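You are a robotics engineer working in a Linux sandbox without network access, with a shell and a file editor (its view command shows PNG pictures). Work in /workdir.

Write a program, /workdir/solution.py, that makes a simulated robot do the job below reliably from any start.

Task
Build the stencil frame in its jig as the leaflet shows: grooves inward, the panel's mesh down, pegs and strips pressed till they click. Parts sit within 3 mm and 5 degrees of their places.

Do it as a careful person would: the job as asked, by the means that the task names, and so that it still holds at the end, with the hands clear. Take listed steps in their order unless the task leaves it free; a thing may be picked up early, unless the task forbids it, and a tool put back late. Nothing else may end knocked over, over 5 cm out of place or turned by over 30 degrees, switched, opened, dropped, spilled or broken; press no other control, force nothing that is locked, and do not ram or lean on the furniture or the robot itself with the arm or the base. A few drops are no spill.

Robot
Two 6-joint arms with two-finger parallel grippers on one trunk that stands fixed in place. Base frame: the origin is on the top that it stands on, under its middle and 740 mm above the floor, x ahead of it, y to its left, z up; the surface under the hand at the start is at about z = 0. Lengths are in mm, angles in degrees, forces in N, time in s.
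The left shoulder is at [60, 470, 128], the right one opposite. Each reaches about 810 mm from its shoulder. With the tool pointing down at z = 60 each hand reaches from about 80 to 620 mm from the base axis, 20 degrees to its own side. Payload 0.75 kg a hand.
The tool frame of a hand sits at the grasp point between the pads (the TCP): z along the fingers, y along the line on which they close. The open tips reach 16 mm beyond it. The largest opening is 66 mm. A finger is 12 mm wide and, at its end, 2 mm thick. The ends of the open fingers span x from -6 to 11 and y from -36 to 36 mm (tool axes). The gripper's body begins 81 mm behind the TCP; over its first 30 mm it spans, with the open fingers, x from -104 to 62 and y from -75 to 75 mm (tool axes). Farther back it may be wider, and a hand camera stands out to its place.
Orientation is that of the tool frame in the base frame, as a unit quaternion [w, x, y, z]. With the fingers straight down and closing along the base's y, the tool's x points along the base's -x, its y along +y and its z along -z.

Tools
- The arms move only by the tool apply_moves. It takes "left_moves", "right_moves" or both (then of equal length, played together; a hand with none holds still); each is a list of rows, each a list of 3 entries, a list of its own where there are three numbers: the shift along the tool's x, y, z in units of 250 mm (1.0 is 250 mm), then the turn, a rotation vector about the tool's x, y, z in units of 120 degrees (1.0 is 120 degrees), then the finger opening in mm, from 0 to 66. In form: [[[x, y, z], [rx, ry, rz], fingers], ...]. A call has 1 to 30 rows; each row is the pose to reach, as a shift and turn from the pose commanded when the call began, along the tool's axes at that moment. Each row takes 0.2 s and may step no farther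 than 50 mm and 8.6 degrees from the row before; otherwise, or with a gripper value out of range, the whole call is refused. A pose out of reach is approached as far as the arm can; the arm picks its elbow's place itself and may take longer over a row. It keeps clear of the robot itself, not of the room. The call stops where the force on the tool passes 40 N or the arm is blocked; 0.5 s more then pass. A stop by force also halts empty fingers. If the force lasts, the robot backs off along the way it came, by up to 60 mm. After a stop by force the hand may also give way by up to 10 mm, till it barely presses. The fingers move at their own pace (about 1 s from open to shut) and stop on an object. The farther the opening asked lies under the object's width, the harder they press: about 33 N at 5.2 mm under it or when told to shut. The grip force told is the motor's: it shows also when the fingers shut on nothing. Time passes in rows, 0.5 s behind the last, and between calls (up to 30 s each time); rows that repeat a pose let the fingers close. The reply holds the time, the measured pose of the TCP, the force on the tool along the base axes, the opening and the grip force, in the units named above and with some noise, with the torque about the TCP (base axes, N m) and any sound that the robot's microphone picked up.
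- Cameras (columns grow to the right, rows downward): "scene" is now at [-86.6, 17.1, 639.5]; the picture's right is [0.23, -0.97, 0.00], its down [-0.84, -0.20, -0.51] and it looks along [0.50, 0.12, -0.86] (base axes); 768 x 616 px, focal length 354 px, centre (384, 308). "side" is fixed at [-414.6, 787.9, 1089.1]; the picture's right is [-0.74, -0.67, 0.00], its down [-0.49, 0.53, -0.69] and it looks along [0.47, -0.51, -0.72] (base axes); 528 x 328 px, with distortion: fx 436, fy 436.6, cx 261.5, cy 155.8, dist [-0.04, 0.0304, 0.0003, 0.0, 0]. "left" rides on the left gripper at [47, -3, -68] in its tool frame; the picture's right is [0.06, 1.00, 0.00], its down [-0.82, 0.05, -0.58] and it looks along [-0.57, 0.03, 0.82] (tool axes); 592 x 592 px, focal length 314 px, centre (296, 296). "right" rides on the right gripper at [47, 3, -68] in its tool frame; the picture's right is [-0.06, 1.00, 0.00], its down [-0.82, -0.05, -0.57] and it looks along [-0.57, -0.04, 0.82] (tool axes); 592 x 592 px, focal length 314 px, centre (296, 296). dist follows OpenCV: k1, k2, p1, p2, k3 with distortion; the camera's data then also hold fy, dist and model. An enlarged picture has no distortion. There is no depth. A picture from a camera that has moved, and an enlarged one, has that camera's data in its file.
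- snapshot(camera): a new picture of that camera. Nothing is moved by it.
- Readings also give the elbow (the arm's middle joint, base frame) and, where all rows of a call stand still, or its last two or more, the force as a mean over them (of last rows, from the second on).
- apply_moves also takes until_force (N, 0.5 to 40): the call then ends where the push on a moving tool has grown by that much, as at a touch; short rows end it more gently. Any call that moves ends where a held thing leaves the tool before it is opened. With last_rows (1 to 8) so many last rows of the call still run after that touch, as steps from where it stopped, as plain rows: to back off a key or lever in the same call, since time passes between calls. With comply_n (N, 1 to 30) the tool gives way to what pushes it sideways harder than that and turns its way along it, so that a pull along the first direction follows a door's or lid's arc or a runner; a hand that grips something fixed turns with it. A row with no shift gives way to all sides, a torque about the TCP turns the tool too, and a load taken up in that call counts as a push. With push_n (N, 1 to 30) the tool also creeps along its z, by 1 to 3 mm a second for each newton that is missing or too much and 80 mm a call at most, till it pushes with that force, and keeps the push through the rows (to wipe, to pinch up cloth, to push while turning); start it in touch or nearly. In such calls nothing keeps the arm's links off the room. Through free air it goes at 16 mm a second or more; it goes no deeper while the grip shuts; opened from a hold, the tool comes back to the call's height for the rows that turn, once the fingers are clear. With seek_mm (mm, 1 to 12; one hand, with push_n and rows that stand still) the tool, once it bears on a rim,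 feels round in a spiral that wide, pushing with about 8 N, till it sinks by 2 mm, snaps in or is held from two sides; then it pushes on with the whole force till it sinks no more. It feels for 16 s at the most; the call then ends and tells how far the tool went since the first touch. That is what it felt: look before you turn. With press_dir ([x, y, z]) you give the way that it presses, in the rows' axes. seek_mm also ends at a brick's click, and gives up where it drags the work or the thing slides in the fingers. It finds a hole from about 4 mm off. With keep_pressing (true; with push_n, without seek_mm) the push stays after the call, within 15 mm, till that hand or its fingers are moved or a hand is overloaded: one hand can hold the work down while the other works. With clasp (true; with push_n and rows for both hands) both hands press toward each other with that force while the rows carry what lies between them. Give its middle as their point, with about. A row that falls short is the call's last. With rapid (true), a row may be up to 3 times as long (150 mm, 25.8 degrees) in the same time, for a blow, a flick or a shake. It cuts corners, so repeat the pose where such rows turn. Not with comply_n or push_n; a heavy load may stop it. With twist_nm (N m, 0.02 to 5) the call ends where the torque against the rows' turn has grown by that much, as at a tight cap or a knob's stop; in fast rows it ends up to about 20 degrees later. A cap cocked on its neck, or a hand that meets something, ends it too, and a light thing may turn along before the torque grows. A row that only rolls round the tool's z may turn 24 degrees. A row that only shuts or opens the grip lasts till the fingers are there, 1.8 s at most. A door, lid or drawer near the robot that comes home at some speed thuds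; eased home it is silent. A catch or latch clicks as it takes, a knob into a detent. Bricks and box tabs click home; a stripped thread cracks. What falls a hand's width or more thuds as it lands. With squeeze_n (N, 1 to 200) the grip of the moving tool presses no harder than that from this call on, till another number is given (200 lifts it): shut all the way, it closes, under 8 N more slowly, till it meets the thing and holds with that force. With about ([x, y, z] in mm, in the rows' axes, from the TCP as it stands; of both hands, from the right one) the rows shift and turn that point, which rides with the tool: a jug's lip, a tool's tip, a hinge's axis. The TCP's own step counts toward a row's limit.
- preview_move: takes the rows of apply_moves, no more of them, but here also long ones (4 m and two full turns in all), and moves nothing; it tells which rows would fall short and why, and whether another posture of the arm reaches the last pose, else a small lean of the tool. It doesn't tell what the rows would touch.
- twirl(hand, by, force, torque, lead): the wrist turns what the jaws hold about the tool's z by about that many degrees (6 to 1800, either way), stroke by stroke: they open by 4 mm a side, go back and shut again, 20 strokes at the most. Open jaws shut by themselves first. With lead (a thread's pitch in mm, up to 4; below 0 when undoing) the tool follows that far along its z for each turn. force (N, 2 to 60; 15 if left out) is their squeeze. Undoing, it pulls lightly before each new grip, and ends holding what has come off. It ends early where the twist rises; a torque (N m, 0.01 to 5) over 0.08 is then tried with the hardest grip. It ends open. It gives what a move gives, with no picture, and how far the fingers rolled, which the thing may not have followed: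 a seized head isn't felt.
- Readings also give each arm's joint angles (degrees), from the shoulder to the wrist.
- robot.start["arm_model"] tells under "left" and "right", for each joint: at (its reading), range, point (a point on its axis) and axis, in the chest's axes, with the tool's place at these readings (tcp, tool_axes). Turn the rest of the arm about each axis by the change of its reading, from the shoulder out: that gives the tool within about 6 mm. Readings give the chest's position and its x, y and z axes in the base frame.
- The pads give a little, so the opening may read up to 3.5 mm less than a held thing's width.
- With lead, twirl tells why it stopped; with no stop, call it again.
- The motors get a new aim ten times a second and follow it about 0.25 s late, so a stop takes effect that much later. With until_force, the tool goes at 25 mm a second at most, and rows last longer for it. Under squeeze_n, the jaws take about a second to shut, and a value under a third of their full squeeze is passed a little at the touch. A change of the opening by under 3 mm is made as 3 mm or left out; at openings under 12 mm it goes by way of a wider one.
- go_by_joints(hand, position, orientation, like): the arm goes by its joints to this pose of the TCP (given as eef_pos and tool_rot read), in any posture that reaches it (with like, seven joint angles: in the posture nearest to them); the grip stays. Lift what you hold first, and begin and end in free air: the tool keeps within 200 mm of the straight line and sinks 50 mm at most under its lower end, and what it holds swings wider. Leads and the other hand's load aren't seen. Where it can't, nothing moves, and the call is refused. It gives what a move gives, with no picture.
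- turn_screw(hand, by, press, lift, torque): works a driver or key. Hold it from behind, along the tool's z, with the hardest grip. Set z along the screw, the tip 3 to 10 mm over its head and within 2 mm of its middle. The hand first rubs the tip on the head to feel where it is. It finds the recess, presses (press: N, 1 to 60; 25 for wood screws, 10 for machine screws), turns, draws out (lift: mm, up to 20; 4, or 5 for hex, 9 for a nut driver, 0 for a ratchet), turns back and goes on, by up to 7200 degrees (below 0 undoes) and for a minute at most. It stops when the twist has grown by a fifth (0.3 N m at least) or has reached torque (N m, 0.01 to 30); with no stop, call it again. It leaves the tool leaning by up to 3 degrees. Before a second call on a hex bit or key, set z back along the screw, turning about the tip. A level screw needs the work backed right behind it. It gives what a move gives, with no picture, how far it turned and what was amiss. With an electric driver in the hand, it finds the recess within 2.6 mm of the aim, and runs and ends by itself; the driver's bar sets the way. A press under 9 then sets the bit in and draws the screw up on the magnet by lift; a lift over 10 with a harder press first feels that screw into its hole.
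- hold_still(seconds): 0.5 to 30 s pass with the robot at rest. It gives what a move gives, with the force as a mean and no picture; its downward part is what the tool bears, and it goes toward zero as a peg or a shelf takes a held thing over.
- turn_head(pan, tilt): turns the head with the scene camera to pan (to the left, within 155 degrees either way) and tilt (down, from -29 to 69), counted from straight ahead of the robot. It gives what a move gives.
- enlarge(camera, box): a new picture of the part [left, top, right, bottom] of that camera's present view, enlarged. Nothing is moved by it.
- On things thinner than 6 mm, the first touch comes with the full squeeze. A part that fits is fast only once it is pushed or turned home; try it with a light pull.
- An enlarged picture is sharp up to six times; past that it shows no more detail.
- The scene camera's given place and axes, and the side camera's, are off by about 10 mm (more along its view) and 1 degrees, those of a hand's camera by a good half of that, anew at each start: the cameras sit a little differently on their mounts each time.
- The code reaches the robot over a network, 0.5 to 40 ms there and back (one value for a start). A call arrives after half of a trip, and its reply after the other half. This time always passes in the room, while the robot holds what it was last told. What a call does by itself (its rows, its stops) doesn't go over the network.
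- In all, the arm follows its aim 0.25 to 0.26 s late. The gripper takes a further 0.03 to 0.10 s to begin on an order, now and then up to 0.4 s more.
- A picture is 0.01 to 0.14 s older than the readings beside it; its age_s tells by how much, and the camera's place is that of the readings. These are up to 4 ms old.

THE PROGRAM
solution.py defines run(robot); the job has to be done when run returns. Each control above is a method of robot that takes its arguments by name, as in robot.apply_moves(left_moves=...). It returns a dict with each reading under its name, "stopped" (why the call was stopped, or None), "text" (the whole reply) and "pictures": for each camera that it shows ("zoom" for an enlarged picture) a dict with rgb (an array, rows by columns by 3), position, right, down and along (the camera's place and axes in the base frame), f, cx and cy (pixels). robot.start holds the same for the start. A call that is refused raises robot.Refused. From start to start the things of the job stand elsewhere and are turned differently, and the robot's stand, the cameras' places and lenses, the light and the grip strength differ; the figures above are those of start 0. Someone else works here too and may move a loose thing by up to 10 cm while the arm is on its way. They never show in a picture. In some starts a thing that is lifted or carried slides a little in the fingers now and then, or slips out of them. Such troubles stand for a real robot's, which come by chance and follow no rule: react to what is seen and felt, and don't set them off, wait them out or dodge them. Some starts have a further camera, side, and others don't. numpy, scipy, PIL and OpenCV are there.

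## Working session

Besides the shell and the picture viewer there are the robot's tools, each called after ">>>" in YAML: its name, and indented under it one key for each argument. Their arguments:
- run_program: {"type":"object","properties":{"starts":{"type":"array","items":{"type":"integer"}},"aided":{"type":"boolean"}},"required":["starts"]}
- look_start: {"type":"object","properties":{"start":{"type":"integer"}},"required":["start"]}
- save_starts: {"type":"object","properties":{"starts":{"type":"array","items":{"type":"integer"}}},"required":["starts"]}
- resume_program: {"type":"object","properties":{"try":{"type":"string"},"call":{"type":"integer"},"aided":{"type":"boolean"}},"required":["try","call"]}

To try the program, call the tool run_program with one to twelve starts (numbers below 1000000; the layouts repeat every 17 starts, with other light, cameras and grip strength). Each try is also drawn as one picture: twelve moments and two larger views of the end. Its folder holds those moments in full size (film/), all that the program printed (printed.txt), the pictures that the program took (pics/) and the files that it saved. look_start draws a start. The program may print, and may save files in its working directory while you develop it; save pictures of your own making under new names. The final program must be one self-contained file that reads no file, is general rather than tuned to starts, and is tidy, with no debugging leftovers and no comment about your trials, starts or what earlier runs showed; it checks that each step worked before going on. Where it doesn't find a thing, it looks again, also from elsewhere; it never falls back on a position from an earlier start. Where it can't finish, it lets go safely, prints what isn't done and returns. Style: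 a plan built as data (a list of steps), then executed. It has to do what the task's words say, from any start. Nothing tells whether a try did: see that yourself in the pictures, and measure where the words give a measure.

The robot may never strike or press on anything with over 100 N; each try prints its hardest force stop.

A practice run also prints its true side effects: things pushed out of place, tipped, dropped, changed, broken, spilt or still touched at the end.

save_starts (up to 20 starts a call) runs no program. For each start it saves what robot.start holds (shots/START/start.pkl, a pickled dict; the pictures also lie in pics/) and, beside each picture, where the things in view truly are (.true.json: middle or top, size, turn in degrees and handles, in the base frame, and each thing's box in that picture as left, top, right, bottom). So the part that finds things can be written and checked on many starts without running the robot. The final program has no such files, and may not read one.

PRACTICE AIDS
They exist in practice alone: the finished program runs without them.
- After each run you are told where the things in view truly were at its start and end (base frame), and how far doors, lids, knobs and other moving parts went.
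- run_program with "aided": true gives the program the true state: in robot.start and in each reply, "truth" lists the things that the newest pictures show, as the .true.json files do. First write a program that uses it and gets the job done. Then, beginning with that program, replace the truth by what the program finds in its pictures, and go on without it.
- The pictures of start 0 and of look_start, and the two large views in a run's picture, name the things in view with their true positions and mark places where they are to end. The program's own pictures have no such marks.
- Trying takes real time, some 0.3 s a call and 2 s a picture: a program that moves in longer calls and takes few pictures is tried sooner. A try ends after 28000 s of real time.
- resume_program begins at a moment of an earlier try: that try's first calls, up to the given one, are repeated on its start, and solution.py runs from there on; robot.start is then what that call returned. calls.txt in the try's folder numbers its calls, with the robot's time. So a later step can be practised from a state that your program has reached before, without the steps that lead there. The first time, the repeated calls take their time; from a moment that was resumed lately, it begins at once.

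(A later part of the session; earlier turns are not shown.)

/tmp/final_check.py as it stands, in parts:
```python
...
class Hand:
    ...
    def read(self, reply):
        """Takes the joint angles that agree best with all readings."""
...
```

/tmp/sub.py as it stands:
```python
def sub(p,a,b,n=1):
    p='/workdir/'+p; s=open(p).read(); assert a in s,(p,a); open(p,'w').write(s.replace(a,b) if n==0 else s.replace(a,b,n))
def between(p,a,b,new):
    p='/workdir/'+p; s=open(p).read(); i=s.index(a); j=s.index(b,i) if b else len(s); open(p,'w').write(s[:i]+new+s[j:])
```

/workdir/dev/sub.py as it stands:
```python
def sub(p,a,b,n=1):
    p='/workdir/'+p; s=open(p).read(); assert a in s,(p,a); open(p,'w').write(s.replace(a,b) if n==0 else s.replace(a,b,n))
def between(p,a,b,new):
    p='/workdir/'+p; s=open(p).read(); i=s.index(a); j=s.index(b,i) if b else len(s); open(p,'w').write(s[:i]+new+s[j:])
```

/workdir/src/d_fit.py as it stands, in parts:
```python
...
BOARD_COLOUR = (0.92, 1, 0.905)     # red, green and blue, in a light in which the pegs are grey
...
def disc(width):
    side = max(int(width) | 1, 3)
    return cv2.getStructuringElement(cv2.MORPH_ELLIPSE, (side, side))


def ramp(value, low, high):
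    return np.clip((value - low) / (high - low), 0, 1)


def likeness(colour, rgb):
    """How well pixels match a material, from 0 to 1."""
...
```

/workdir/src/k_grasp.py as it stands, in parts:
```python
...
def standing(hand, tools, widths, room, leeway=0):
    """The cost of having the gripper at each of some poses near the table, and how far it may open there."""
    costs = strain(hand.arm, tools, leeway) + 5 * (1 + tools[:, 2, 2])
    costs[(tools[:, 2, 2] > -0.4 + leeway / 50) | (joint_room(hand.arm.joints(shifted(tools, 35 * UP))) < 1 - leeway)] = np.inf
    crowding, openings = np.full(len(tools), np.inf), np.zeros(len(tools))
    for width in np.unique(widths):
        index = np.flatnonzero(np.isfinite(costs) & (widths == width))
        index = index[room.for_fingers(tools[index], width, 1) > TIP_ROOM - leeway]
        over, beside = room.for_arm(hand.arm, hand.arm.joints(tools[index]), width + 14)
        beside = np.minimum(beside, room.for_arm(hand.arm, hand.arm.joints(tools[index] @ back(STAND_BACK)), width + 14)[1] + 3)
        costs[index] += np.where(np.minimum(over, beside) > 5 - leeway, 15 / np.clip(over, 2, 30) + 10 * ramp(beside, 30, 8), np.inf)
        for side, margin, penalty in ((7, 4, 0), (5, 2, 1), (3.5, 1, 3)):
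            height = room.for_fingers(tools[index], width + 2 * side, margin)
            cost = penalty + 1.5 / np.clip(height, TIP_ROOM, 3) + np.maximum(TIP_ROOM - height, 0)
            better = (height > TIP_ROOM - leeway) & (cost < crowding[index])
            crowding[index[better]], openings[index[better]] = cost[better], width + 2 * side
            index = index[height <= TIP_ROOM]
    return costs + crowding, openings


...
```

```bash
cd /workdir && sed -n 158,260p runs/029_start142/out.txt | grep -v "there \|push \|slid" | cut -c1-230
```

```text
STEP seat peg 3 363 567.1 473
  pick peg [ 303.41 -160.64   18.45] tilt 92.37 cost 15.86 [('right', 12.0, 26.0, 15), ('left', 18.0, 30.0, 77)]
    lying peg [ 0.38  0.34 -0.7  -0.1   0.93 -1.33] 0.79 #37@366
    reach 0.27 [-0.16 -0.22  0.03  0.19  0.14 -0.16]
    close 12.0 10.8 32.9
    fit [-0.2   0.2   0.15  2.8  -0.36  0.4 ] [(39, 0.98)] cam 0.0 rest 0 0.0 #38@371
  plan right inf 10.91 0 [('right', 10.8, 93), ('left', 18.0, 120)]
    fit [ 0.4  -0.02 -0.83 -1.28  0.73 -0.19] [(38, 0.83), (92, 0.82)] cam 0.18 rest 0 0.0 #39@378
    reach 0.61 [-0.59  0.15 -0.48 -0.37  0.23 -0.43]
    close 18.0 16.4 32.8
    fit [ 0.37  0.7   0.82 -0.76  0.17  0.18] [(54, 0.84), (52, 0.71)] cam 0.33 rest 0 0.0 #40@387
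  plan left inf inf 0 None
TROUBLE seat peg 3 a peg cannot be brought to its place 387 [('fit_part', 2603), ('bring', 2583)]
    fit [ 0.1  -0.5  -0.3  -0.65 -1.67  0.45] [(65, 0.89)] cam 0.0 rest 0 0.0 #41@391
  set down peg [-263.19  -84.24   23.25] [ 0.96  0.09 -0.28]
    bars [1.6]
  survey 6 [('panel', [-332, 133, 19], 0.74), ('strip', [235, 19, 20], 0.89), ('strip', [230, -232, 8], 0.89), ('strip', [375, -95, 16], 0.78), ('strip', [468, -170, 8], 0.73), ('strip', [257, -95, 16], 0.55), ('strip', [408, -44,
STEP seat peg 3 406 646.0 493
  pick peg [-265.38  -89.59   16.  ] tilt 72.24 cost 9.67 [('left', 7.8, 21.8, 3), ('right', 18.0, 30.0, 35)]
    lying peg [ 0.26 -0.01 -0.31 -0.36  0.53  0.09] 0.78 #42@409
    reach 0.41 [-0.05 -0.41 -0.25 -0.22 -0.03  0.14]
    close 7.8 6.4 32.8
    fit [-0.54  0.09 -0.62 -0.34 -0.69 -0.22] [(57, 1.0)] cam 0.0 rest 0 0.0 #43@414
  plan left inf 6.33 0 [('left', 6.4, 75), ('right', 18.0, 15)]
    fit [-0.01  0.06 -0.04  0.03  0.15  0.05] [(56, 0.99), (40, 0.86)] cam 0.28 rest 591 0.68 #44@421
    reach 0.89 [ 0.17 -0.87 -0.1  -0.4  -0.5   0.41]
    close 18.0 16.0 32.8
    fit [-0.04  0.11  0.12 -0.49 -0.16 -0.02] [(24, 0.81), (49, 0.94)] cam 0.36 rest 584 0.84 #45@429
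  plan right 1.56 -0.44 0 [('right', 16.0, 15)]
    helper 214.37
    fit [ 0.03 -0.04 -0.11 -0.31  0.   -0.02] [(24, 0.84), (48, 0.98)] cam 0.17 rest 681 0.87 #46@440
    bars [1.8]
    hover 0.5 [ 0.09 -0.28 -0.36 -0.05 -0.15  0.13]
    enter -5.31 [ 0.83 -1.84 12.69 -0.44 -0.34  0.24] [ 0.9  -1.96]
    lower 0.56 [ 0.17 -0.29  0.36 -0.16 -0.02 -0.14]
    pinned [ 1.35 -0.89  5.37]
    drawn [0.56 0.49 5.42]
STEP press peg 3 till it clicks 450 742.8 493
  HEARD 458 snap
    pressed True 0.09
STEP seat peg 4 460 759.1 493
  pick peg [ 373.82 -176.57   14.74] tilt 179.21 cost inf []
    lying peg [ 0.08  0.16 -0.66 -0.77  0.14  0.43] 0.79 #47@462
    reach 0.79 [ 0.29  0.09 -0.79 -0.24  0.12  0.15]
    close 7.8 6.4 33.0
    fit [ 0.39  0.09 -0.94  0.41  0.2   0.06] [(23, 0.96)] cam 0.0 rest 0 0.0 #48@467
  plan right inf inf 1 None
TROUBLE seat peg 4 a peg cannot be brought to its place 467 [('fit_part', 2603), ('bring', 2583)]
    fit [ 0.01 -0.   -0.   -0.07 -0.04 -0.01] [(23, 0.96)] cam 0.0 rest 0 0.0 #49@469
  set down peg [  27.03 -210.11   16.5 ] [ 0. -0. -1.]
    bars []
  survey 7 [('panel', [-332, 133, 19], 0.74), ('strip', [235, 19, 20], 0.89), ('strip', [230, -232, 8], 0.89), ('strip', [375, -95, 16], 0.78), ('strip', [468, -170, 8], 0.73), ('strip', [257, -95, 16], 0.55), ('strip', [408, -44,
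STEP seat peg 4 485 800.9 493
  pick peg [  28.42 -209.15   15.14] tilt 179.9 cost 7.63 [('left', 7.8, 21.8, 15), ('right', 18.0, 30.0, 80)]
    lying peg [  0.16  -0.63  -0.35  -0.12   0.04 159.46] 0.76 #50@488
    reach 0.59 [-0.55 -0.19  0.51  0.01 -0.01  0.05]
    close 7.8 6.4 33.0
    fit [ 0.81  0.02 -1.12 -0.21 -0.56 -0.01] [(40, 0.79)] cam 0.0 rest 0 0.0 #51@496
  plan left inf 5.47 1 [('left', 6.4, 164), ('right', 18.0, 0)]
    fit [-0.52 -0.01  0.95  0.28  0.94  0.02] [(42, 0.85), (40, 0.7)] cam 0.14 rest 0 0.0 #52@503
    reach 0.44 [-0.43  0.06  0.24  0.11  0.01  0.11]
    close 18.0 16.0 33.5
    fit [-0.4  -0.05  0.57 -0.64 -0.53  0.  ] [(28, 0.74), (35, 0.73)] cam 0.09 rest 0 0.0 #53@510
  plan right 1.4 -0.6 1 [('right', 16.0, 1)]
    helper 243.16
    fit [ 0.02 -0.03 -0.39  0.06  0.92  0.  ] [(28, 0.79), (43, 0.79)] cam 0.21 rest 523 0.86 #54@520
    bars []
    hover 0.82 [-0.41  0.27 -0.2  -0.22  0.01  0.03]
    enter -4.18 [ 0.63 -1.38 13.82 -0.95 -0.52 -0.2 ] [ 0.77 -1.62]
    lower 0.64 [-0.34 -0.18  0.94  0.05  0.11 -0.01]
    pinned [ 1.43 -1.69  4.73]
    drawn [0.05 0.09 4.56]
STEP press peg 4 till it clicks 530 889.9 493
```

```bash
cd /workdir && awk '/STEP seat short bar 1/,/STEP seat peg 4/' runs/029_start122/out.txt | grep -v "there peg\|there strip\|push \|slid" | cut -c1-200
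```

```text
STEP seat short bar 1 127 208.4 473
  pick short bar [295.08 140.07  18.84] tilt 0.24 cost 2.8 [('right', 34.0, 48.0, 0)]
    lying short bar [ 0.22  0.46 -0.14  1.45  0.17 -0.06] 0.92 #11@131
    reach 0.98 [ 0.53  0.17  0.98 -0.16  0.12 -0.11]
    close 34.0 33.3 32.6
    fit [-0.15 -0.59 -0.28  1.28 -0.17 -0.05] [(220, 0.86)] cam 0.0 rest 0 0.0 #12@136
  plan right 1.4 -0.6 0 [('right', 33.3, 1)]
    helper 278.94
    fit [ 0.1  -0.04 -0.12  0.26  0.1   0.06] [(220, 0.94), (220, 0.67)] cam 0.35 rest 528 0.75 #13@143
    bars [1.2, 1.7]
    hover 1.15 [-0.39  0.43 -0.76  0.13 -0.    0.05]
    enter -2.01 [-1.83  0.67  7.99  0.31  0.28  0.08] [-1.88  0.75]
    fit [-0.49 -0.01  0.18  0.09 -1.49  0.24] [(220, 0.95), (220, 0.65)] cam 0.5 rest 515 0.75 #14@150
    bars [0.9, 2.2]
    hover 0.96 [ 0.06  0.48  0.93  0.1  -0.2  -0.02]
    enter -2.02 [ 0.07  0.76  7.98 -0.13 -0.17  0.17] [0.1  0.74]
    fit [ 0.41  0.02 -0.06 -0.15 -1.91  0.17] [(220, 0.95), (220, 0.66)] cam 0.49 rest 524 0.76 #15@155
    bars [0.9, 2.4]
    hover 0.94 [-0.12  0.45  0.64  0.35 -0.09 -0.04]
    enter -0.8 [-0.24  0.5   9.2   0.01  0.13 -0.02] [-0.27  0.5 ]
    fit [-0.52 -0.01  0.04 -0.02 -0.31  0.08] [(220, 0.94), (220, 0.67)] cam 0.43 rest 535 0.75 #16@160
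    bars [0.8, 2.2]
    hover 1.12 [-0.29 -0.14 -0.71 -0.06  0.28  0.45]
    enter -3.15 [-1.37  0.78  6.85  0.12  0.44  0.45] [-1.44  0.78]
    fit [-0.14  0.03  0.09 -0.17  0.01 -0.02] [(220, 0.95), (220, 0.73)] cam 0.36 rest 515 0.79 #17@169
    level 0.94
    lay 1.34 [-0.06  0.49  0.37 -0.37  0.4   0.12] 1.3
    fit [ 0.03  0.06 -0.04 -0.63  0.11 -0.02] [(220, 0.96), (220, 0.84)] cam 0.6 rest 629 0.77 #18@179
    seated 0.21 0.33 [-0.06  0.03 -0.04 -0.11 -0.63 -0.02]
STEP seat short bar 2 179 274.6 473
  pick short bar [295.04  78.03  18.93] tilt 0.44 cost 8.91 [('right', 34.0, 48.0, 15), ('left', 34.0, 46.0, 22)]
    lying short bar [ 0.26  0.56 -0.39  1.92  0.43  0.02] 0.92 #19@182
    reach 1.21 [ 1.14  0.41 -0.18 -0.13  0.03  0.13]
    close 34.0 33.3 32.6
    fit [-2.43 -0.61 -0.4   1.31 -0.29  0.97] [(220, 0.94)] cam 0.0 rest 0 0.0 #20@191
  plan right inf 6.35 1 [('right', 33.3, 15), ('left', 34.0, 15)]
    fit [-0.09 -0.09  0.01  0.44 -0.07  0.14] [(220, 0.94), (220, 0.81)] cam 0.98 rest 352 0.78 #21@195
    reach 0.91 [-0.7  -0.39 -0.91 -0.22  0.06 -0.11]
    close 34.0 33.3 33.5
    fit [-0.22  0.25  0.22  0.61  0.23  0.06] [(220, 0.89), (220, 0.9)] cam 0.41 rest 350 0.79 #22@202
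  plan left 1.73 -0.27 1 [('left', 33.3, 15)]
    helper 228.84
    fit [ 0.17  0.03 -0.13 -0.36 -0.16 -0.2 ] [(220, 0.89), (220, 0.85)] cam 0.67 rest 313 0.88 #23@210
    bars [0.6, 0.8, 1.2]
    hover 0.78 [ 0.37 -0.14 -1.   -0.34 -0.08  0.01]
    enter -4.11 [ 0.22  0.04  5.89 -0.41  0.   -0.01] [ 0.21 -0.03]
    fit [ 0.02 -0.06  0.01 -0.06 -0.19  0.05] [(220, 0.88), (207, 0.93)] cam 0.39 rest 350 0.87 #24@221
    level 0.2
    lay 0.63 [ 0.14  0.13 -0.14  0.15 -0.02 -0.02] 1.3
    fit [-0.32  0.21 -0.29  0.05  0.12  0.05] [(220, 0.85), (214, 0.93)] cam 0.54 rest 478 0.79 #25@226
    seated 0.46 -0.07 [ 0.22  0.32 -0.29  0.12 -0.05  0.05]
STEP seat peg 1 226 346.2 473
  pick peg [428.07  98.85  18.16] tilt 92.05 cost 7.16 [('right', 7.8, 21.8, 13), ('left', 18.0, 30.0, 69)]
    lying peg [ 1.8   0.39 -0.62  2.25 -1.37 -0.38] 0.79 #26@230
    reach 0.56 [ 0.23  0.11 -0.56  0.05 -0.01 -0.14]
    close 7.8 6.4 32.9
    fit [-0.79 -0.54  0.31 -0.88  3.38  0.73] [(61, 0.95)] cam 0.0 rest 0 0.0 #27@235
  plan right inf 5.41 0 [('right', 6.4, 102), ('left', 18.0, 0)]
    fit [-1.47  0.02  1.23  0.37 -1.59 -0.4 ] [(59, 0.93), (54, 0.7)] cam 0.5 rest 0 0.0 #28@240
    reach 0.64 [-0.11 -0.44 -0.64 -0.06  0.08 -0.13]
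    close 18.0 16.2 33.2
    fit [ 0.01  0.32  0.37 -0.16  1.06 -0.01] [(31, 0.86), (37, 0.87)] cam 0.82 rest 0 0.0 #29@247
  plan left 1.4 -0.6 2 [('left', 16.2, 1)]
    helper 264.57
    fit [ 0.01  0.11 -0.18  2.54  0.1  -0.01] [(32, 0.81), (40, 0.83)] cam 0.27 rest 799 0.79 #30@255
    bars [0.5, 1.2, 0.7, 1.2]
    hover 0.62 [ 0.13  0.21  1.12  0.32  0.23 -0.18]
    enter -4.59 [-0.16 -0.71 13.41 -0.31  0.02 -0.18] [-0.19 -0.8 ]
    lower 0.89 [ 0.43  0.32  0.71  0.21 -0.28  0.19]
    pinned [-1.16 -1.02  5.14]
    drawn [-0.08  0.23  5.13]
STEP press peg 1 till it clicks 264 417.3 473
  HEARD 271 snap
    pressed True -0.63
STEP seat peg 2 273 431.7 473
  pick peg [480.29 -99.01   8.9 ] tilt 91.64 cost 6.42 [('right', 18.0, 32.0, 32)]
    lying peg [1.13 0.9  0.54 0.01 1.82 4.47] 0.0 #31@277
  examine peg [480.29 -99.01   8.9 ] [ 43.11 -37.58  -0.99  19.07 -11.3  124.33] [0.0, 0.0, 0.2, 0.0] #32@285
TROUBLE seat peg 2 a peg is no longer where it was 285 [('fit_part', 2598), ('pick_up', 2377)]
    there panel None 0.83 [ 0.07 -0.23  0.18 -0.04 -0.04  0.02]
    there long bar 1 0.7 [ 0.24 -0.84  0.01  0.15 -0.04  0.18]
    there short bar 0 0.79 [-0.13 -0.39 -0.04  0.12 -0.01  0.42]
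    bars [0.2, 0.9]
  survey 5 [('panel', [-303, 106, 19], 0.81), ('strip', [235, -75, 20], 0.94), ('strip', [355, -28, 20], 0.9), ('strip', [278, 206, 9], 0.84), ('strip', [388, -213, 8], 0.78), ('strip', [472, -30, 8],
STEP seat peg 2 294 465.3 524
  pick peg [ 521.89 -133.25    7.45] tilt 71.31 cost 9.6 [('right', 7.8, 21.8, 4), ('left', 18.0, 30.0, 71)]
    lying peg [-1.05 -0.03  0.62 14.64 15.   19.53] 0.93 #33@296
  pick peg [ 520.84 -133.27    8.07] tilt 92.13 cost 8.22 [('right', 7.8, 21.8, 28), ('left', 18.0, 30.0, 57)]
    lying peg [-0.17 -0.66  0.73  0.14  0.1   0.12] 0.88 #34@299
    reach 0.67 [ 0.2  -0.04 -0.67  0.12  0.18 -0.01]
    close 7.8 6.4 32.9
    fit [ 0.28 -0.25 -0.37  0.24  0.55  0.16] [(23, 0.95)] cam 0.0 rest 0 0.0 #35@305
  plan right inf 5.43 0 [('right', 6.4, 120), ('left', 18.0, 0)]
    fit [ 0.6   0.02 -0.93  0.13  0.17  0.05] [(24, 0.95), (60, 0.77)] cam 0.53 rest 0 0.0 #36@314
    reach 0.89 [-0.1   0.88 -0.56  0.16  0.15  0.65]
    close 18.0 16.5 33.6
    fit [ 0.15  0.28 -0.03 -0.28  0.76  0.03] [(34, 0.88), (78, 0.76)] cam 0.61 rest 0 0.0 #37@323
  plan left 1.4 -0.6 3 [('left', 16.5, 1)]
    helper 261.21
    fit [ 0.43 -0.03 -0.96  0.75  0.16 -0.  ] [(36, 0.83), (39, 0.89)] cam 0.26 rest 670 0.74 #38@332
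    bars [0.6, 0.9]
    hover 0.88 [-0.38 -0.37 -0.54 -0.04  0.09 -0.26]
    enter -4.44 [-0.17 -0.9  13.56 -0.2   0.13 -0.06] [-0.22 -0.94]
    lower 0.86 [ 0.2  -0.47  0.22  0.17 -0.07 -1.35]
    pinned [-0.28 -0.31  4.83]
    drawn [0.21 0.68 5.04]
STEP press peg 2 till it clicks 342 560.9 524
  HEARD 348 snap
    pressed True 0.01
STEP seat peg 3 350 574.2 524
  pick peg [ 458.03 -133.52   14.33] tilt 179.7 cost 7.33 [('right', 7.8, 21.8, 0), ('left', 18.0, 30.0, 78)]
    lying peg [-0.02 -0.27  0.84  0.18  0.15 -1.53] 0.71 #39@354
    reach 0.59 [-0.59 -0.01  0.06  0.32  0.15 -0.  ]
    close 7.8 6.4 33.1
    fit [-0.52 -0.26  0.33  0.28  0.15  0.01] [(60, 0.87)] cam 0.0 rest 0 0.0 #40@361
  plan right inf 5.47 0 [('right', 6.4, 180), ('left', 18.0, 15)]
    fit [ 0.89  0.03 -1.56 -0.39 -1.07 -0.  ] [(61, 0.84), (60, 0.83)] cam 0.69 rest 0 0.0 #41@368
    reach 0.98 [ 0.88 -0.42  0.77  0.16 -0.52 -0.14]
    close 18.0 16.2 33.2
    fit [ 0.5   0.36 -0.53  1.16 -0.27 -0.12] [(42, 0.81), (76, 0.79)] cam 0.56 rest 0 0.0 #42@375
  plan left 1.59 -0.41 1 [('left', 16.2, 15)]
    helper 217.84
    fit [ 0.53 -0.07 -1.15  0.11  0.38  0.  ] [(43, 0.71), (35, 0.85)] cam 0.39 rest 975 0.8 #43@384
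    bars [3.7]
TROUBLE seat peg 3 a bar seems to have been pushed out of its place 384 [('fit_part', 2603), ('bring', 2580), ('seat', 2519)]
    fit [-0.98  0.11  1.88  0.02  1.22  0.01] [(42, 0.79)] cam 0.3 rest 442 0.82 #44@388
  set down peg [  19.99 -211.21   16.5 ] [-0.  0.  1.]
    there panel None 0.83 [-0.13  0.13 -0.22 -0.01  0.01  0.  ]
    there short bar 0 0.83 [ 0.21 -0.46 -0.02  0.1  -0.05 -0.09]
    bars [3.6]
  survey 5 [('short bar', [114, 0, 33], 0.69), ('panel', [-303, 106, 19], 0.81), ('strip', [235, -75, 20], 0.94), ('strip', [355, -28, 20], 0.9), ('strip', [278, 206, 9], 0.84), ('strip', [388, -213, 
STEP seat short bar 2 401 671.5 524
  pick short bar [114.21   0.44  33.  ] tilt 0.0 cost inf []
    lying short bar [-0.12  0.45 -0.27  0.31  1.2  -0.05] 0.93 #45@403
    reach 1.07 [-0.73  0.45  1.07  0.2   0.7  -0.13]
    close 34.0 33.3 33.2
    fit [ 0.03 -0.29  0.11  1.16 -0.03  0.28] [(220, 0.95)] cam 0.19 rest 60 0.88 #46@412
  plan right 1.4 -0.6 0 [('right', 33.3, 1)]
    helper 278.78
    fit [-0.66 -0.06  0.03  0.4   0.19  0.02] [(220, 0.91), (220, 0.76)] cam 0.39 rest 516 0.76 #47@418
    bars []
    hover 0.95 [-0.06  0.15 -1.42 -0.02 -0.26  0.13]
    enter -4.42 [ 0.3  -1.67  5.58 -0.3  -0.29  0.12] [ 0.35 -1.72]
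    fit [-0.03 -0.01 -0.09 -0.59  1.55  0.37] [(220, 0.97), (220, 0.73)] cam 0.1 rest 523 0.81 #48@423
    level 4.47
    lay 1.05 [-0.14  0.21  1.05 -0.52 -0.41 -0.07] 1.3
    fit [-0.44  0.3  -0.17 -0.7  -0.14 -0.1 ] [(220, 0.9), (220, 0.85)] cam 0.2 rest 602 0.77 #49@428
    seated 0.76 0.28 [-0.3  -0.44 -0.17  0.14 -0.7  -0.1 ]
STEP seat peg 3 428 706.4 524
  pick peg [  19.19 -211.19   15.49] tilt 0.2 cost 2.8 [('right', 18.0, 32.0, 0)]
    lying peg [-1.3  -0.21 -1.73 -2.09 -2.91  0.74] 0.66 #50@431
    reach 1.26 [ 0.64  0.12 -1.26 -0.2  -0.14 -0.04]
    close 18.0 16.5 33.1
    fit [ 0.68 -0.2   0.78  2.24 -0.88  0.02] [(33, 0.86)] cam 0.0 rest 0 0.0 #51@440
  plan right 1.4 -0.6 1 [('right', 16.5, 2)]
    helper 251.4
    fit [ 0.61  0.03 -1.01 -1.59 -0.82 -0.  ] [(31, 0.89), (49, 0.79)] cam 0.44 rest 678 0.86 #52@448
    bars [1.5]
    hover 0.38 [-0.22  0.05 -0.08 -0.17  0.04  1.97]
    enter -4.74 [-0.09  0.12 13.26 -0.34 -0.32  2.02] [-0.01  0.05]
    lower 0.93 [ 0.12  0.55  0.93  0.1   0.15 -0.01]
    pinned [ 0.59 -0.58  4.62]
    drawn [0.19 0.79 4.75]
STEP press peg 3 till it clicks 459 759.6 524
  HEARD 465 snap
    pressed True 1.97
STEP seat peg 4 467 773.2 524
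```

```bash
cd /workdir && cat dev/truthlog.py; python3 dev/truthlog.py 029_start122 bar,jig 220 460 | cut -c1-220 | head -70; cat src/n_watch.py
```

```text
"""truthlog.py RUN WORD a b: changes of the true places in an aided run."""
import pickle,sys
f=open(f'/workdir/runs/{sys.argv[1]}/calls.pkl','rb'); i=0; seen=set()
while True:
    try: n,k,r=pickle.load(f)
    except Exception: break
    if isinstance(r,dict):
        if int(sys.argv[3])<=i<=int(sys.argv[4]):
            now=[(t['name'].split()[0],*[round(x,1) for x in t['centre']],t['yaw'],t['tilt']) for t in r.get('truth') or [] if any(w in t['name'] for w in sys.argv[2].split(',')) and abs(t['centre'][0]-370)<100 and t['centre'][2]>20]
            new=[x for x in now if x not in seen]
            if new: print(i,n[:5],*new)
            if now: seen=set(now)
        i+=1
220 snaps ('long', 453.0, 31.0, 33.0, 90.0, 0) ('short', 370.0, 143.0, 35.0, 180.0, 0) ('long', 287.0, 31.0, 33.0, -90.0, 0) ('short', 371.0, -82.0, 33.0, 0.0, 0) ('frame', 370.0, 30.0, 21.0, -90.0, 0)
222 apply ('short', 371.0, 143.0, 35.0, -180.0, 0) ('long', 287.0, 30.0, 33.0, -90.0, 0) ('short', 371.0, -83.0, 33.0, 0.0, 0)
223 apply ('short', 370.0, 143.0, 33.0, -180.0, 0)
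241 apply ('frame', 370.0, 30.0, 21.0, -90.0, 0)
257 apply ('long', 453.0, 30.0, 33.0, 90.0, 0)
259 apply ('short', 371.0, -82.0, 33.0, 0.0, 0)
260 apply ('long', 453.0, 31.0, 33.0, 90.0, 0)
262 apply ('long', 454.0, 30.0, 33.0, 90.0, 0) ('short', 371.0, -83.0, 33.0, 0.0, 0)
271 apply ('long', 453.0, 30.0, 33.0, 90.0, 0) ('short', 371.0, -82.0, 33.0, 0.0, 0)
273 apply ('long', 453.0, 31.0, 33.0, 90.0, 0)
309 apply ('frame', 370.0, 30.0, 21.0, -90.0, 0)
334 apply ('short', 369.0, 143.0, 33.0, -180.0, 0) ('short', 371.0, -84.0, 33.0, 1.0, 0)
335 apply ('long', 287.0, 29.0, 33.0, -90.0, 0)
336 apply ('short', 370.0, 143.0, 33.0, -180.0, 0) ('long', 287.0, 30.0, 33.0, -90.0, 0)
340 apply ('long', 454.0, 30.0, 33.0, 90.0, 0) ('short', 371.0, 143.0, 33.0, -180.0, 0) ('long', 288.0, 29.0, 33.0, -90.0, 0)
349 apply ('long', 288.0, 30.0, 33.0, -90.0, 0)
365 apply ('frame', 370.0, 30.0, 21.0, -90.0, 0)
392 apply ('frame', 370.0, 30.0, 21.0, -90.0, 0)
410 apply ('long', 454.0, 31.0, 33.0, 90.0, 0)
411 apply ('long', 287.0, 30.0, 33.0, -90.0, 0) ('short', 370.0, -85.0, 62.0, 1.0, 0)
413 apply ('short', 370.0, -85.0, 72.0, 0.0, 1)
414 apply ('short', 370.0, -85.0, 48.0, 0.0, 1)
419 apply ('short', 371.0, -84.0, 45.0, 1.0, 0)
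420 apply ('short', 369.0, -86.0, 39.0, 1.0, 3)
421 apply ('short', 371.0, -83.0, 36.0, 0.0, 2)
424 apply ('short', 370.0, -82.0, 36.0, 0.0, 1)
425 apply ('short', 370.0, -82.0, 33.0, 0.0, 0)
426 apply ('frame', 370.0, 30.0, 21.0, -90.0, 0)
430 apply ('frame', 370.0, 30.0, 21.0, -90.0, 0)
445 apply ('frame', 370.0, 30.0, 21.0, -90.0, 0)
453 apply ('long', 287.0, 29.0, 33.0, -90.0, 0) ('short', 370.0, -83.0, 33.0, 0.0, 0)
454 apply ('short', 370.0, -83.0, 33.0, 1.0, 0)
457 apply ('long', 288.0, 30.0, 33.0, -90.0, 0) ('short', 370.0, -82.0, 33.0, 0.0, 0)
# ---------------------------------------------------------------- close looks with the hands' cameras

CAMERA_DOUBT = (0.6, 0.6, 0.6, 0.15, 0.15, 0.15)
IN_FINGERS = np.array([3, 0.5, 3, 3, 8, 1.5])       # how far a part may be from where it is thought to be held
ON_ITS_OWN = np.array([2, 2, 3, 4, 4, 3])           # the same for one that has been let go
CLEARLY_SEEN = {'long bar': 0.65, 'short bar': 0.65, 'panel': 0.65, 'strip': 0.65, 'peg': 0.6}


def place_of(cell, kind, index, makers=None):
    """A place, moved along with the bars that make it."""
    at = PLACES[kind][index]
    bars = [p for p in cell.bars() if p.kind in (makers or MADE_BY[kind])]
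    if kind in SMALL:
        bars = [min(bars, key=lambda p: p.shape.distance(carry(inverse(p.pose), at[None, :3, 3]))[0])]
    steps = np.array([gap(at, bar.pose @ inverse(PLACES[bar.kind][bar.place]) @ at) for bar in bars] or [np.zeros(6)])
    step = steps.mean(0) * ON_THE_LEVEL
    if kind == 'short bar':
        step[5] = -math.degrees((steps[0, 0] - steps[1, 0]) / (bars[0].pose[1, 3] - bars[1].pose[1, 3]))
    return nudged(at, step)


class Look:
    """Pictures of one part by one or both hands, fitted together with the jig and the bars in it."""

    def __init__(self, cell, part, hands, zoom=1):
        self.part, self.hands = part, hands
        self.views = [hand.picture(zoom if i else 1) for i, hand in enumerate(hands)]
        for hand, view in zip(hands, self.views):
            view.hiding += [(shape, inverse(view.camera) @ at, 2.0) for shape, at in cell.other(hand).gripper()]
        by_jig = np.abs(hands[0].tool[:2, 3]).max() < 170 and hands[0].tool[2, 3] < 125
        self.marks = [CORNERS, JIG] if by_jig else []
        self.bars = cell.bars(part) if by_jig else []
        self.others = [p.body for p in cell.lying(part) if p not in self.bars and norm(p.pose[:2, 3]) < 300]

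    def arrange(self, x, guess, pivot, held):
        """The poses of the part, the cameras and the bars for some parameters."""
        count = 6 + 6 * len(self.views)
        cameras = [nudged(view.camera, step) for view, step in zip(self.views, x[6:count].reshape(-1, 6))]
        at = pivot @ nudged(ORIGIN, x[:6]) @ inverse(pivot) @ guess
        bars = [nudged(bar.pose, np.array([a, b, 0, 0, 0, c])) for bar, (a, b, c) in zip(self.bars, x[count:].reshape(-1, 3))]
        return cameras[0] @ inverse(self.views[0].camera) @ at if held else at, cameras, bars

    def fit(self, guess, pivot, doubt, reach, held):
        """The share of the part's edges that are found near a guess, whether the jig is amiss, and the poses."""
        def layout(x):
            at, cameras, bars = self.arrange(x, guess, pivot, held)
            things = [(self.part.shape, at)] + [(b.shape, p) for b, p in zip(self.bars, bars)] + [(s, ORIGIN) for s in self.marks]
            entries = []
            for view, eye in zip(self.views, inverse(np.array(cameras))):
                seen = [(shape, eye @ p, 0.5) for shape, p in things + self.others]
                entries += [(view, *seen[i][:2], seen[:i] + seen[i + 1:] + view.hiding, 0 < i <= len(bars)) for i in range(len(things))]
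            return entries

        x, _, traces = solve(layout, np.r_[doubt, CAMERA_DOUBT * len(self.views), (0.7, 0.7, 0.4) * len(self.bars)], reach)
        own = traces[::len(traces) // len(self.views)]
        rest = [t for t in traces if t not in own]
        say('    fit', x[:6], [(t.count, round(support([t]), 2)) for t in own], 'cam', np.abs(x[6:9]).max(), 'rest', sum(t.count for t in rest), support(rest), show(traces))
        amiss = sum(t.count for t in rest) > 100 and support(rest) < 0.25
        return (support(own) * min(1, sum(t.count for t in own) / 30), amiss, *self.arrange(x, guess, pivot, held))

    def best(self, guesses, pivot, doubt, held):
        """Tries guesses till one fits well, and keeps what the best of them tells. Gives its score."""
        fits = []
        for guess, reach in guesses:
            fits.append(self.fit(guess, pivot, doubt, reach, held))
            if fits[-1][0] > CLEARLY_SEEN[self.part.kind]:
                break
        score, self.jig_amiss, at, cameras, bars = max(fits, key=lambda fit: fit[0])
        self.frames = {hand: view.camera @ inverse(camera) for hand, view, camera in zip(self.hands, self.views, cameras)}
        if score > SURE[self.part.kind] * 0.8:
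            self.part.pose = at
            for bar, found in zip(self.bars, () if self.jig_amiss else bars):
                bar.pose = found
        return score

    def check_jig(self):
        if self.jig_amiss:
            raise Trouble('the jig is not where it was')


def watch_held(cell, hand, helper=None, grips=(), zoom=1):
    """Measures how a part lies in the fingers. Gives, for each hand, the move from true poses to those to send it to."""
    part = hand.held
    look = Look(cell, part, [hand] + [helper] * bool(helper), zoom)
    pivot = hand.tool @ pose(at=PINCH)
    guesses = [(hand.tool @ inverse(grip), 2.5) for grip in (hand.grip, *grips)]
    guesses += [(guesses[0][0] @ pose(rot_x(180), 9 * UP), 2.5)] * (part.kind == 'strip' and helper is not None)      # the other way up
    guesses += [(pivot @ pose(rot_y(angle)) @ inverse(pivot) @ guesses[0][0], 6) for angle in (0, 14, -14, 30, -30)]
    if look.best(guesses, pivot, IN_FINGERS, True) <= SURE[part.kind] * 0.8:
        raise Trouble(f'the {part.kind} is not in the fingers as it should be')
    hand.grip = inverse(look.frames[hand] @ part.pose) @ hand.tool
    look.check_jig()
    return look.frames


def watch_seated(cell, part, hands):
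    """Measures where a part has come to lie in the frame."""
    guesses = [(part.pose, 2.5), (part.pose, 6), (shifted(part.pose, 6 * UP), 8)]
    look = Look(cell, part, hands)
    if look.best(guesses, part.pose, ON_ITS_OWN, False) <= SURE[part.kind] * 0.8:
        raise Trouble(f'the {part.kind} is not to be seen in its place')
    look.check_jig()


def made_out(cell, part, view):
    """A loose part as a close view shows it. From above a strip looks the same either way up; the head's view tells."""
    bodies, ground = cell.bodies(part), cell.ground(part)
    seen = rated(part.kind, part.pose, [view], bodies, 4, ground)
    if part.kind in SMALL or part.kind in BARS and seen.score < 0.75:
        seen = best_of(part.kind, [seen.pose] + other_lies(part, view, bodies), [view], bodies, ground, cell.overview)
    return or_freely(seen, part.pose, [view], bodies, 4, ground)


def watch_lying(cell, hand, part):
    """Measures from close by where a loose part lies. Tells whether it could be made out."""
    view = hand.picture()
    cell.sight(hand, [view], 2.5)
    seen = made_out(cell, part, view)
    say('    lying', part.kind, gap(part.pose, seen.pose), seen.score, show(fit_pose(part.shape, seen.pose, [view], cell.bodies(part), .3, [.01] * 6)[1]))
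    if not cell.bears_out(seen, part):
        return False
    part.pose = min(seen.pose @ alike(part.kind), key=lambda at: norm(gap(at, part.pose)[3:]))
    return True


def viewpoints(cell, helper, hand, point):
    """Postures, the best first, from which one hand's camera sees a point under the other hand from the side."""
    rng, count = np.random.default_rng(3), 6000
    cameras = np.tile(ORIGIN, (count, 1, 1))
    cameras[:, :3, :3] = (rotations(2, rng.uniform(0, 360, count)) @ rotations(1, rng.uniform(108, 155, count))
                          @ rotations(2, rng.uniform(0, 360, count)))
    sight, reach, tool, room = cameras[:, :3, 2], rng.uniform(150, 450, count), hand.tool, cell.room()
    cameras[:, :3, 3] = point - sight * reach[:, None]
    postures = helper.arm.joints(cameras @ inverse(helper.arm.mount))
    own = unit(point - (tool @ hand.arm.mount)[:3, 3])
    costs = reach / 90 + 4 * (sight @ own) ** 2 - 1.5 * sight[:, 2] + np.where(joint_room(postures) > 8, 0, np.inf)
    ranking = np.argsort(costs + np.abs(postures - helper.q).max(1) / 150)[:np.isfinite(costs).sum()]
    shapes = [shape for shape, _ in hand.gripper()]
    bodies = cell.beside(helper) + [(shape, tool @ back(way)) for shape in shapes for way in (-10, STAND_BACK)]
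    marks = carry(inverse(tool), point + np.array([(x, y, z) for x in (-4, 4) for y in (-4, 4) for z in (-5, 6)]))

    def in_sight(i):
        return hand.held.kind not in SMALL or not any(shape.hides(marks, carry(inverse(tool), cameras[i, :3, 3]), 1).any() for shape in shapes)

    for first in range(0, len(ranking), 100):
        order = ranking[first:first + 100]
        order = order[(room.for_travel(helper, postures[order], bodies).min(0) > 28) & (arms_apart(helper, postures[order], hand, hand.q) > 140)]
        yield from postures[list(itertools.islice(filter(in_sight, order), 1))]


def stand_by(cell, hand, point):
    """Brings the other hand to where it can watch a point under a hand. Gives the hands that can see it."""
    helper = cell.other(hand)
    helper.asked = WIDE
    for posture in itertools.islice(viewpoints(cell, helper, hand, point), 3):
        with contextlib.suppress(Trouble):
            cell.travel(helper, posture, 3)
            say('    helper', norm(point - (helper.tool @ helper.arm.mount)[:3, 3]))
            return [hand, helper]
    say('    NO HELPER')
    if np.abs(helper.q - cell.parked(helper)).max() > 4:
        cell.travel(helper, cell.parked(helper))
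    return [hand]
```

```bash
cd /workdir && cat src/d_fit.py | sed -n 1,125p; grep -n "def ramp" -A4 src/a_math.py; cat dev/dry.py | head -60
```

```text
# ---------------------------------------------------------------- fitting models to pictures

BOARD_COLOUR = (0.92, 1, 0.905)     # red, green and blue, in a light in which the pegs are grey


class View:
    """A picture, and the pose of its camera in the frame that things are fitted in."""

    def __init__(self, picture, camera=None, hiding=(), tint=(1, 1, 1)):
        self.rgb, self.hiding, self.maps = picture['rgb'], list(hiding), {}
        self.f, self.centre = picture['f'], np.array([picture['cx'], picture['cy']]) - 0.5
        self.size = np.array(self.rgb.shape[1::-1])
        axes = np.c_[picture['right'], picture['down'], picture['along']]
        self.told = pose(Rotation.from_matrix(axes).as_matrix(), picture['position'])
        self.camera = self.told if camera is None else camera
        self.posture = None     # of the arm that carries the camera
        self.image = cv2.GaussianBlur(self.rgb / np.float32(tint), (0, 0), 0.8)

    @property
    def scale(self):
        """About how many pixels a millimetre on the table takes."""
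        return self.f * max(-self.camera[2, 2], 0.5) / max(self.camera[2, 3] - 15, 50)

    def evidence(self, colour):
        """For each pixel, 1 where it surely shows a material, -1 where it surely doesn't."""
        if colour not in self.maps:
            self.maps[colour] = self.peg_evidence() if colour == 'black' else 2 * likeness(colour, self.image) - 1
        return self.maps[colour]

    def peg_evidence(self):
        """Pegs show by their grey; on the jig, which has their hue, by their sharp edges."""
        grey = greyness(self.image, self.scale)
        on_jig = cv2.dilate(np.uint8(outline_mask(self, JIG.solids, ORIGIN, 0, self.size)), disc(7)) > 0
        floor = on_jig & (cv2.erode(cv2.morphologyEx(grey, cv2.MORPH_CLOSE, disc(3)), disc(9)) > 0.5)
        level = cv2.GaussianBlur(np.log(self.image.mean(2) + 5), (0, 0), 0.7)
        slope = cv2.magnitude(cv2.Sobel(level, -1, 1, 0), cv2.Sobel(level, -1, 0, 1)) / 8 * floor
        edges = ramp(slope, 0.012, 0.03 + 2 * np.median(slope[floor]) if floor.any() else 1)
        enclosed = cv2.erode(cv2.morphologyEx(np.float32(edges), cv2.MORPH_CLOSE, disc(12 * self.scale)), disc(3))
        enclosed = cv2.morphologyEx(enclosed, cv2.MORPH_OPEN, disc(5 * self.scale))
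        return np.where(on_jig, np.minimum(grey, 2 * enclosed - 1), grey)

    def project(self, local):
        """Pixels of points that are given in the camera's axes."""
        return local[..., :2] / np.maximum(local[..., 2:], 1.0) * self.f + self.centre

    def pixels(self, points):
        return self.project(carry(inverse(self.camera), points))

    def on_level(self, pixels, z):
        """The points at height z that pixels show."""
        flat = (np.asarray(pixels) - self.centre) / self.f
        rays = flat @ self.camera[:3, :2].T + self.camera[:3, 2]
        return self.camera[:3, 3] + rays * (z - self.camera[2, 3]) / np.minimum(rays[..., 2:], -1e-3)

    def sample(self, pixels):
        pixels = pixels.astype(np.float32)
        return cv2.remap(self.image, pixels[..., 0], pixels[..., 1], cv2.INTER_LINEAR, borderMode=cv2.BORDER_REPLICATE)


def outline_mask(view, solids, at, low, size):
    """The pixels that some solids cover in a window of a view."""
    mask = np.zeros(size[::-1], np.uint8)
    seen = inverse(view.camera) @ at
    for solid in solids:
        local = carry(seen, solid.corners)
        if local[:, 2].max() > 5:
            pixels = np.clip(view.project(local) - low, -8000, 8000)
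            cv2.fillConvexPoly(mask, cv2.convexHull((pixels * 8).round().astype(np.int32)), 1, shift=3)
    return mask > 0


def disc(width):
    side = max(int(width) | 1, 3)
    return cv2.getStructuringElement(cv2.MORPH_ELLIPSE, (side, side))


def ramp(value, low, high):
    return np.clip((value - low) / (high - low), 0, 1)


def likeness(colour, rgb):
    """How well pixels match a material, from 0 to 1."""
    r, g, b = np.moveaxis(rgb, -1, 0) + 6.0
    if colour == 'blue':
        return ramp(b / r, 1.15, 1.6) * ramp(b / g, 1.02, 1.25)
    if colour == 'yellow':
        return ramp(g / b, 1.7, 2.4) * ramp(g / r, 0.68, 0.76)
    if colour == 'wood':
        return np.maximum(ramp(r / b, 1.08, 1.25) * ramp(r / g, 1.0, 1.06) * ramp(g / b, 0.95, 1.05), ramp(r, 225, 245))
    if colour == 'pink':
        return ramp(r / g, 1.5, 1.8) * ramp(b / g, 0.95, 1.15)
    if colour in ('black', 'dark'):
        return ramp(g, 200, 150) * ramp(np.hypot(r / g - 1, b / g - 1) - 0.13 * ramp(g, 85, 55), 0.32, 0.2)
    return np.ones_like(r)


def greyness(image, scale):
    """Evidence of the pegs' grey. Their sides mirror what they lie on, so a dark board colour tells nothing."""
    r, g, b = cv2.split(cv2.GaussianBlur(image, (0, 0), 1.0) + 2)
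    u, v = r / g, b / g
    tinge, off_board = cv2.magnitude(u - 1, v - 1), cv2.magnitude(u - BOARD_COLOUR[0], v - BOARD_COLOUR[2])
    board = g[::4, ::4][off_board[::4, ::4] < 0.03]
    level = float(np.median(board)) if len(board) > 300 else 95.0
    grey = ramp(off_board, 0.055, 0.09) * ramp(tinge, 0.22, 0.15) * ramp(g, 170, 130)
    lit = ramp(g / level, 0.5, 0.72)
    other = np.maximum(ramp(tinge + 0.16 * lit, 0.38, 0.46), ramp(off_board, 0.07, 0.04) * lit)
    return cv2.morphologyEx(grey, cv2.MORPH_OPEN, disc(min(2.5 * scale, 7))) - np.maximum(other, ramp(g, 150, 190))


class Trace:
    """The edges that a shape should show in a view, and the picture's edges near each of them."""

    def __init__(self, view, shape, seen, others, from_above=False, reach=1.5, most=220):
        self.view = view
        edges, eye = shape.edges, inverse(seen)[:3, 3]
        tangent, air, fill, bevel, side = edges[:, 3:6], edges[:, 6:9], edges[:, 9], edges[:, 10], edges[:, 11]
        sight = eye - edges[:, :3]
        across = np.cross(tangent, unit(sight))
        foreshort = norm(across, axis=1)
        across = unit(across)
        toward = np.cross(across, tangent)
        facing = (toward * air).sum(1)
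        across *= np.where(side != 0, side, np.where((across * air).sum(1) < 0, -1, 1))[:, None]
        contour = np.abs(facing) < fill
        lean = np.clip(bevel / np.maximum(norm(sight, axis=1) * foreshort, 1e-6), 0, 0.9)[:, None]
"""Dry run: ideal arms, blank pictures, vision returns its guess."""
import sys; sys.path.insert(0,'/workdir/dev')
import load, traceback
from load import *
G=load._G
L=pickle.load(open('/workdir/dev/layouts.pkl','rb')); start0=pickle.load(open('/workdir/shots/0/start.pkl','rb'))
V='-v' in sys.argv
G['say']=lambda *a: print(*[round(float(x),2) if isinstance(x,(float,np.floating)) else x for x in a]) if V else None
G['show']=lambda t:''
class Fake:
    Refused=RuntimeError
    def __init__(s):
        s.start=start0; s.n=0; s.rows=0; s.pics=0; s.arms={'left':Arm(1),'right':Arm(-1)}; s.open={'left':66,'right':66}; s.width={'left':0,'right':0}; s.cmd={}; s.q={}
    def reply(s):
        r={'stopped':None,'text':'','sound':''}
        for h in s.cell.hands:
            t=h.nominal.tool(s.q[h.name]); n=h.name
            r.update({n+'_joint angles':np.insert(s.q[n]*h.signs,2,0),n+'_eef_pos':t[:3,3],n+'_tool_rot':np.roll(Rotation.from_matrix(t[:3,:3]).as_quat(),1),n+'_grip_width':s.open[n],n+'_grasp_force':0,n+'_ft_force':0})
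        return r
    def move(s,n,t):
        h=s.cell.hands[n=='right']; c=h.nominal.joints(t); assert np.isfinite(c).all(),'unreachable'
        s.cmd[n]=t; lo,hi=c+h.trail(c,1),c+h.trail(c,-1); s.q[n]=np.clip(s.q[n],lo,hi)
    def go_by_joints(s,hand,position,orientation,like): s.move(hand,pose(Rotation.from_quat(np.roll(orientation,-1)).as_matrix(),position)); s.n+=1; return s.reply()
    def apply_moves(s,**k):
        s.n+=1
        for key,rows in k.items():
            n=key[:-6]; c=last=s.cmd[n]; s.rows+=len(rows)
            for a,b,o in rows:
                t=c@pose(turn(np.array(b)*120),np.array(a)*250); d=gap(last,t); assert norm(d[:3])<50 and norm(d[3:])<8.6 and type(o) is float; last=t; s.move(n,t)
                if o>s.width[n]: s.width[n]=0
                s.open[n]=max(o,s.width[n])
        return s.reply()
    def snapshot(s,camera,box=None):
        s.pics+=1; h=s.cell.hands[camera=='right']; t=h.nominal.tool(s.q[camera])@h.nominal.mount
        return {'pictures':{'zoom' if box else camera:dict(rgb=np.zeros((592,592,3),np.uint8),f=314*(2 if box else 1),cx=296,cy=296,position=t[:3,3],right=t[:3,0],down=t[:3,1],along=t[:3,2])}}
    enlarge=snapshot
def fake(s):
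    r=Fake(); r.clock=0; c=r.cell=Cell(r); base=c.base=true_base(s); c.calibrated=c.hands
    c.stand(base,ORIGIN,ORIGIN)
    for h in c.hands: h.q=r.q[h.name]=c.parked(h)
    for h in c.hands: h.anchor(c.parked(h))
    c.parts=[Part(k,a) for k,a in L[s]]; return c,r
G['blame']=lambda e:[(f.name,f.lineno) for f in traceback.extract_tb(e.__traceback__)[1:]] if isinstance(e,Trouble) else traceback.format_exc()
G['say']=lambda *a: print(*[round(float(x),2) if isinstance(x,(float,np.floating)) else x for x in a]) if V or a[0] in('TROUBLE','    NO HELPER') else None
Cell.head_view=lambda c:[c.park(h) for h in c.hands]
G['search']=lambda *a:[]
Cell.seen_again=lambda c,p,v:p.pose
Cell.survey=lambda *a:None
_bear=Hand.bear_down
def bear(h,*a):
    z=_bear(h,*a); h.clicked=h.held is None; return z
Hand.bear_down=bear
G['support']=lambda *a:.9
G['rated']=lambda kind,guess,*a,**k: Part(kind,guess,.9,100)
if '-f' in sys.argv:
    Look.fit=lambda s,guess,pivot,doubt,reach,held:(.9,False,guess,[v.camera for v in s.views],[b.pose for b in s.bars])
    G['fit_pose']=lambda *a:(0,0)
Cell.sight=lambda *a:True
_close=G['close_on']
def close_on(hand,part,hold): hand.robot.width[hand.name]=hold.width; _close(hand,part,hold)
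```

```bash
cd /workdir && cp -r src /tmp/src_029 && cat > /tmp/e11.py <<'E'
import sys; sys.path.insert(0,'/workdir/dev')
from sub import sub, between
p='src/d_fit.py'
s=open(p).read()
a=s.index('def greyness('); b=s.index('class Trace:')
s=s[:a]+'''def banded(function, image):
    """A function of each pixel, worked out band by band to save memory."""
    return np.concatenate([function(band) for band in np.array_split(image, 12)], -2)


def greyness(image, scale):
    """Evidence of the pegs' grey. Their sides mirror what they lie on, so a dark board colour tells nothing."""
    def hues(rgb):
        r, g, b = cv2.split(rgb + 2)
        u, v = r / g, b / g
        return g, cv2.magnitude(u - 1, v - 1), cv2.magnitude(u - BOARD_COLOUR[0], v - BOARD_COLOUR[2])

    def for_and_against(rgb):
        g, tinge, off_board = hues(rgb)
        lit = ramp(g / level, 0.5, 0.72)
        return (ramp(off_board, 0.055, 0.09) * ramp(tinge, 0.22, 0.15) * ramp(g, 170, 130),
                np.max([ramp(tinge + 0.16 * lit, 0.38, 0.46), ramp(off_board, 0.07, 0.04) * lit, ramp(g, 150, 190)], 0))

    image = cv2.GaussianBlur(image, (0, 0), 1.0)
    green, _, unlike = hues(image[::4, ::4])
    board = green[unlike < 0.03]
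    level = float(np.median(board)) if len(board) > 300 else 95.0
    grey, other = banded(for_and_against, image)
    return cv2.morphologyEx(grey, cv2.MORPH_OPEN, disc(min(2.5 * scale, 7))) - other


'''+s[b:]
open(p,'w').write(s)
sub(p,"2 * likeness(colour, self.image) - 1","2 * banded(functools.partial(likeness, colour), self.image) - 1")
sub('src/k_grasp.py',"""        costs[index] += np.where(np.minimum(over, beside) > 5 - leeway, 15 / np.clip(over, 2, 30) + 10 * ramp(beside, 30, 8), np.inf)
""","""        tight = 15 / np.clip(over, 2, 30) + 10 * ramp(beside, 30, 8) + 12 * ramp(beside, 12.5, 9.5)
        costs[index] += np.where(np.minimum(over, beside) > 5 - leeway, tight, np.inf)
""")
E
python3 /tmp/e11.py; grep -n "likeness(" src/*.py; cat dev/replay.py
```

```text
src/d_fit.py:81:def likeness(colour, rgb):
src/d_fit.py:178:        like = likeness(colour, line)
"""replay(run, n): runs the try's solution.py on the recorded replies till call n (or the end); gives its globals and frames."""
import sys,glob,os,json,pickle,cv2,numpy as np; sys.path.insert(0,'/workdir/dev')
from calls import calls
class Halt(BaseException): pass
def replay(run,n=10**9,verbose=False,patch=None):
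    C=calls(run); files=[f for f in sorted(glob.glob(f'/workdir/runs/{run}/pics/*.png'),key=lambda f:int(os.path.basename(f).split('_')[0])) if int(os.path.basename(f).split('_')[0])>0]
    src=open(f'/workdir/runs/{run}/solution.py').read().replace('run = _wrap(run)','')
    G={'__name__':'sol'}; exec(compile(src,f'/workdir/runs/{run}/solution.py','exec'),G)
    G['say']=(lambda *a:print(*[round(float(x),2) if isinstance(x,(float,np.floating)) else x for x in a])) if verbose else lambda *a:None
    G['show']=lambda *a:''; G['keep']=lambda *a:''
    if patch: patch(G)
    class R:
        Refused=RuntimeError; start=C[0][2]; i=0; n=0; k=0; clock=0
        def __getattr__(s,name):
            def call(**kw):
                if s.n>=n or s.i+1>=len(C): raise Halt
                s.i+=1; nm,kw0,rep=C[s.i]
                if nm!=name: print('DIVERGED at',s.i,nm,name); raise Halt
                if isinstance(rep,str): raise RuntimeError(rep)
                s.n+=1
                for cam,p in rep['pictures'].items():
                    while not files[s.k].endswith(f'_{cam}.png'): s.k+=1
                    p['rgb']=cv2.imread(files[s.k])[...,::-1].copy(); p['file']=files[s.k]; s.k+=1
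                return rep
            return call
    F={}
    try: G['run'](R())
    except BaseException as e:
        if not isinstance(e,Halt): print('raised',repr(e))
        tb=e.__traceback__
        while tb: F[tb.tb_frame.f_code.co_name]=tb.tb_frame.f_locals; tb=tb.tb_next
    return G,F
```

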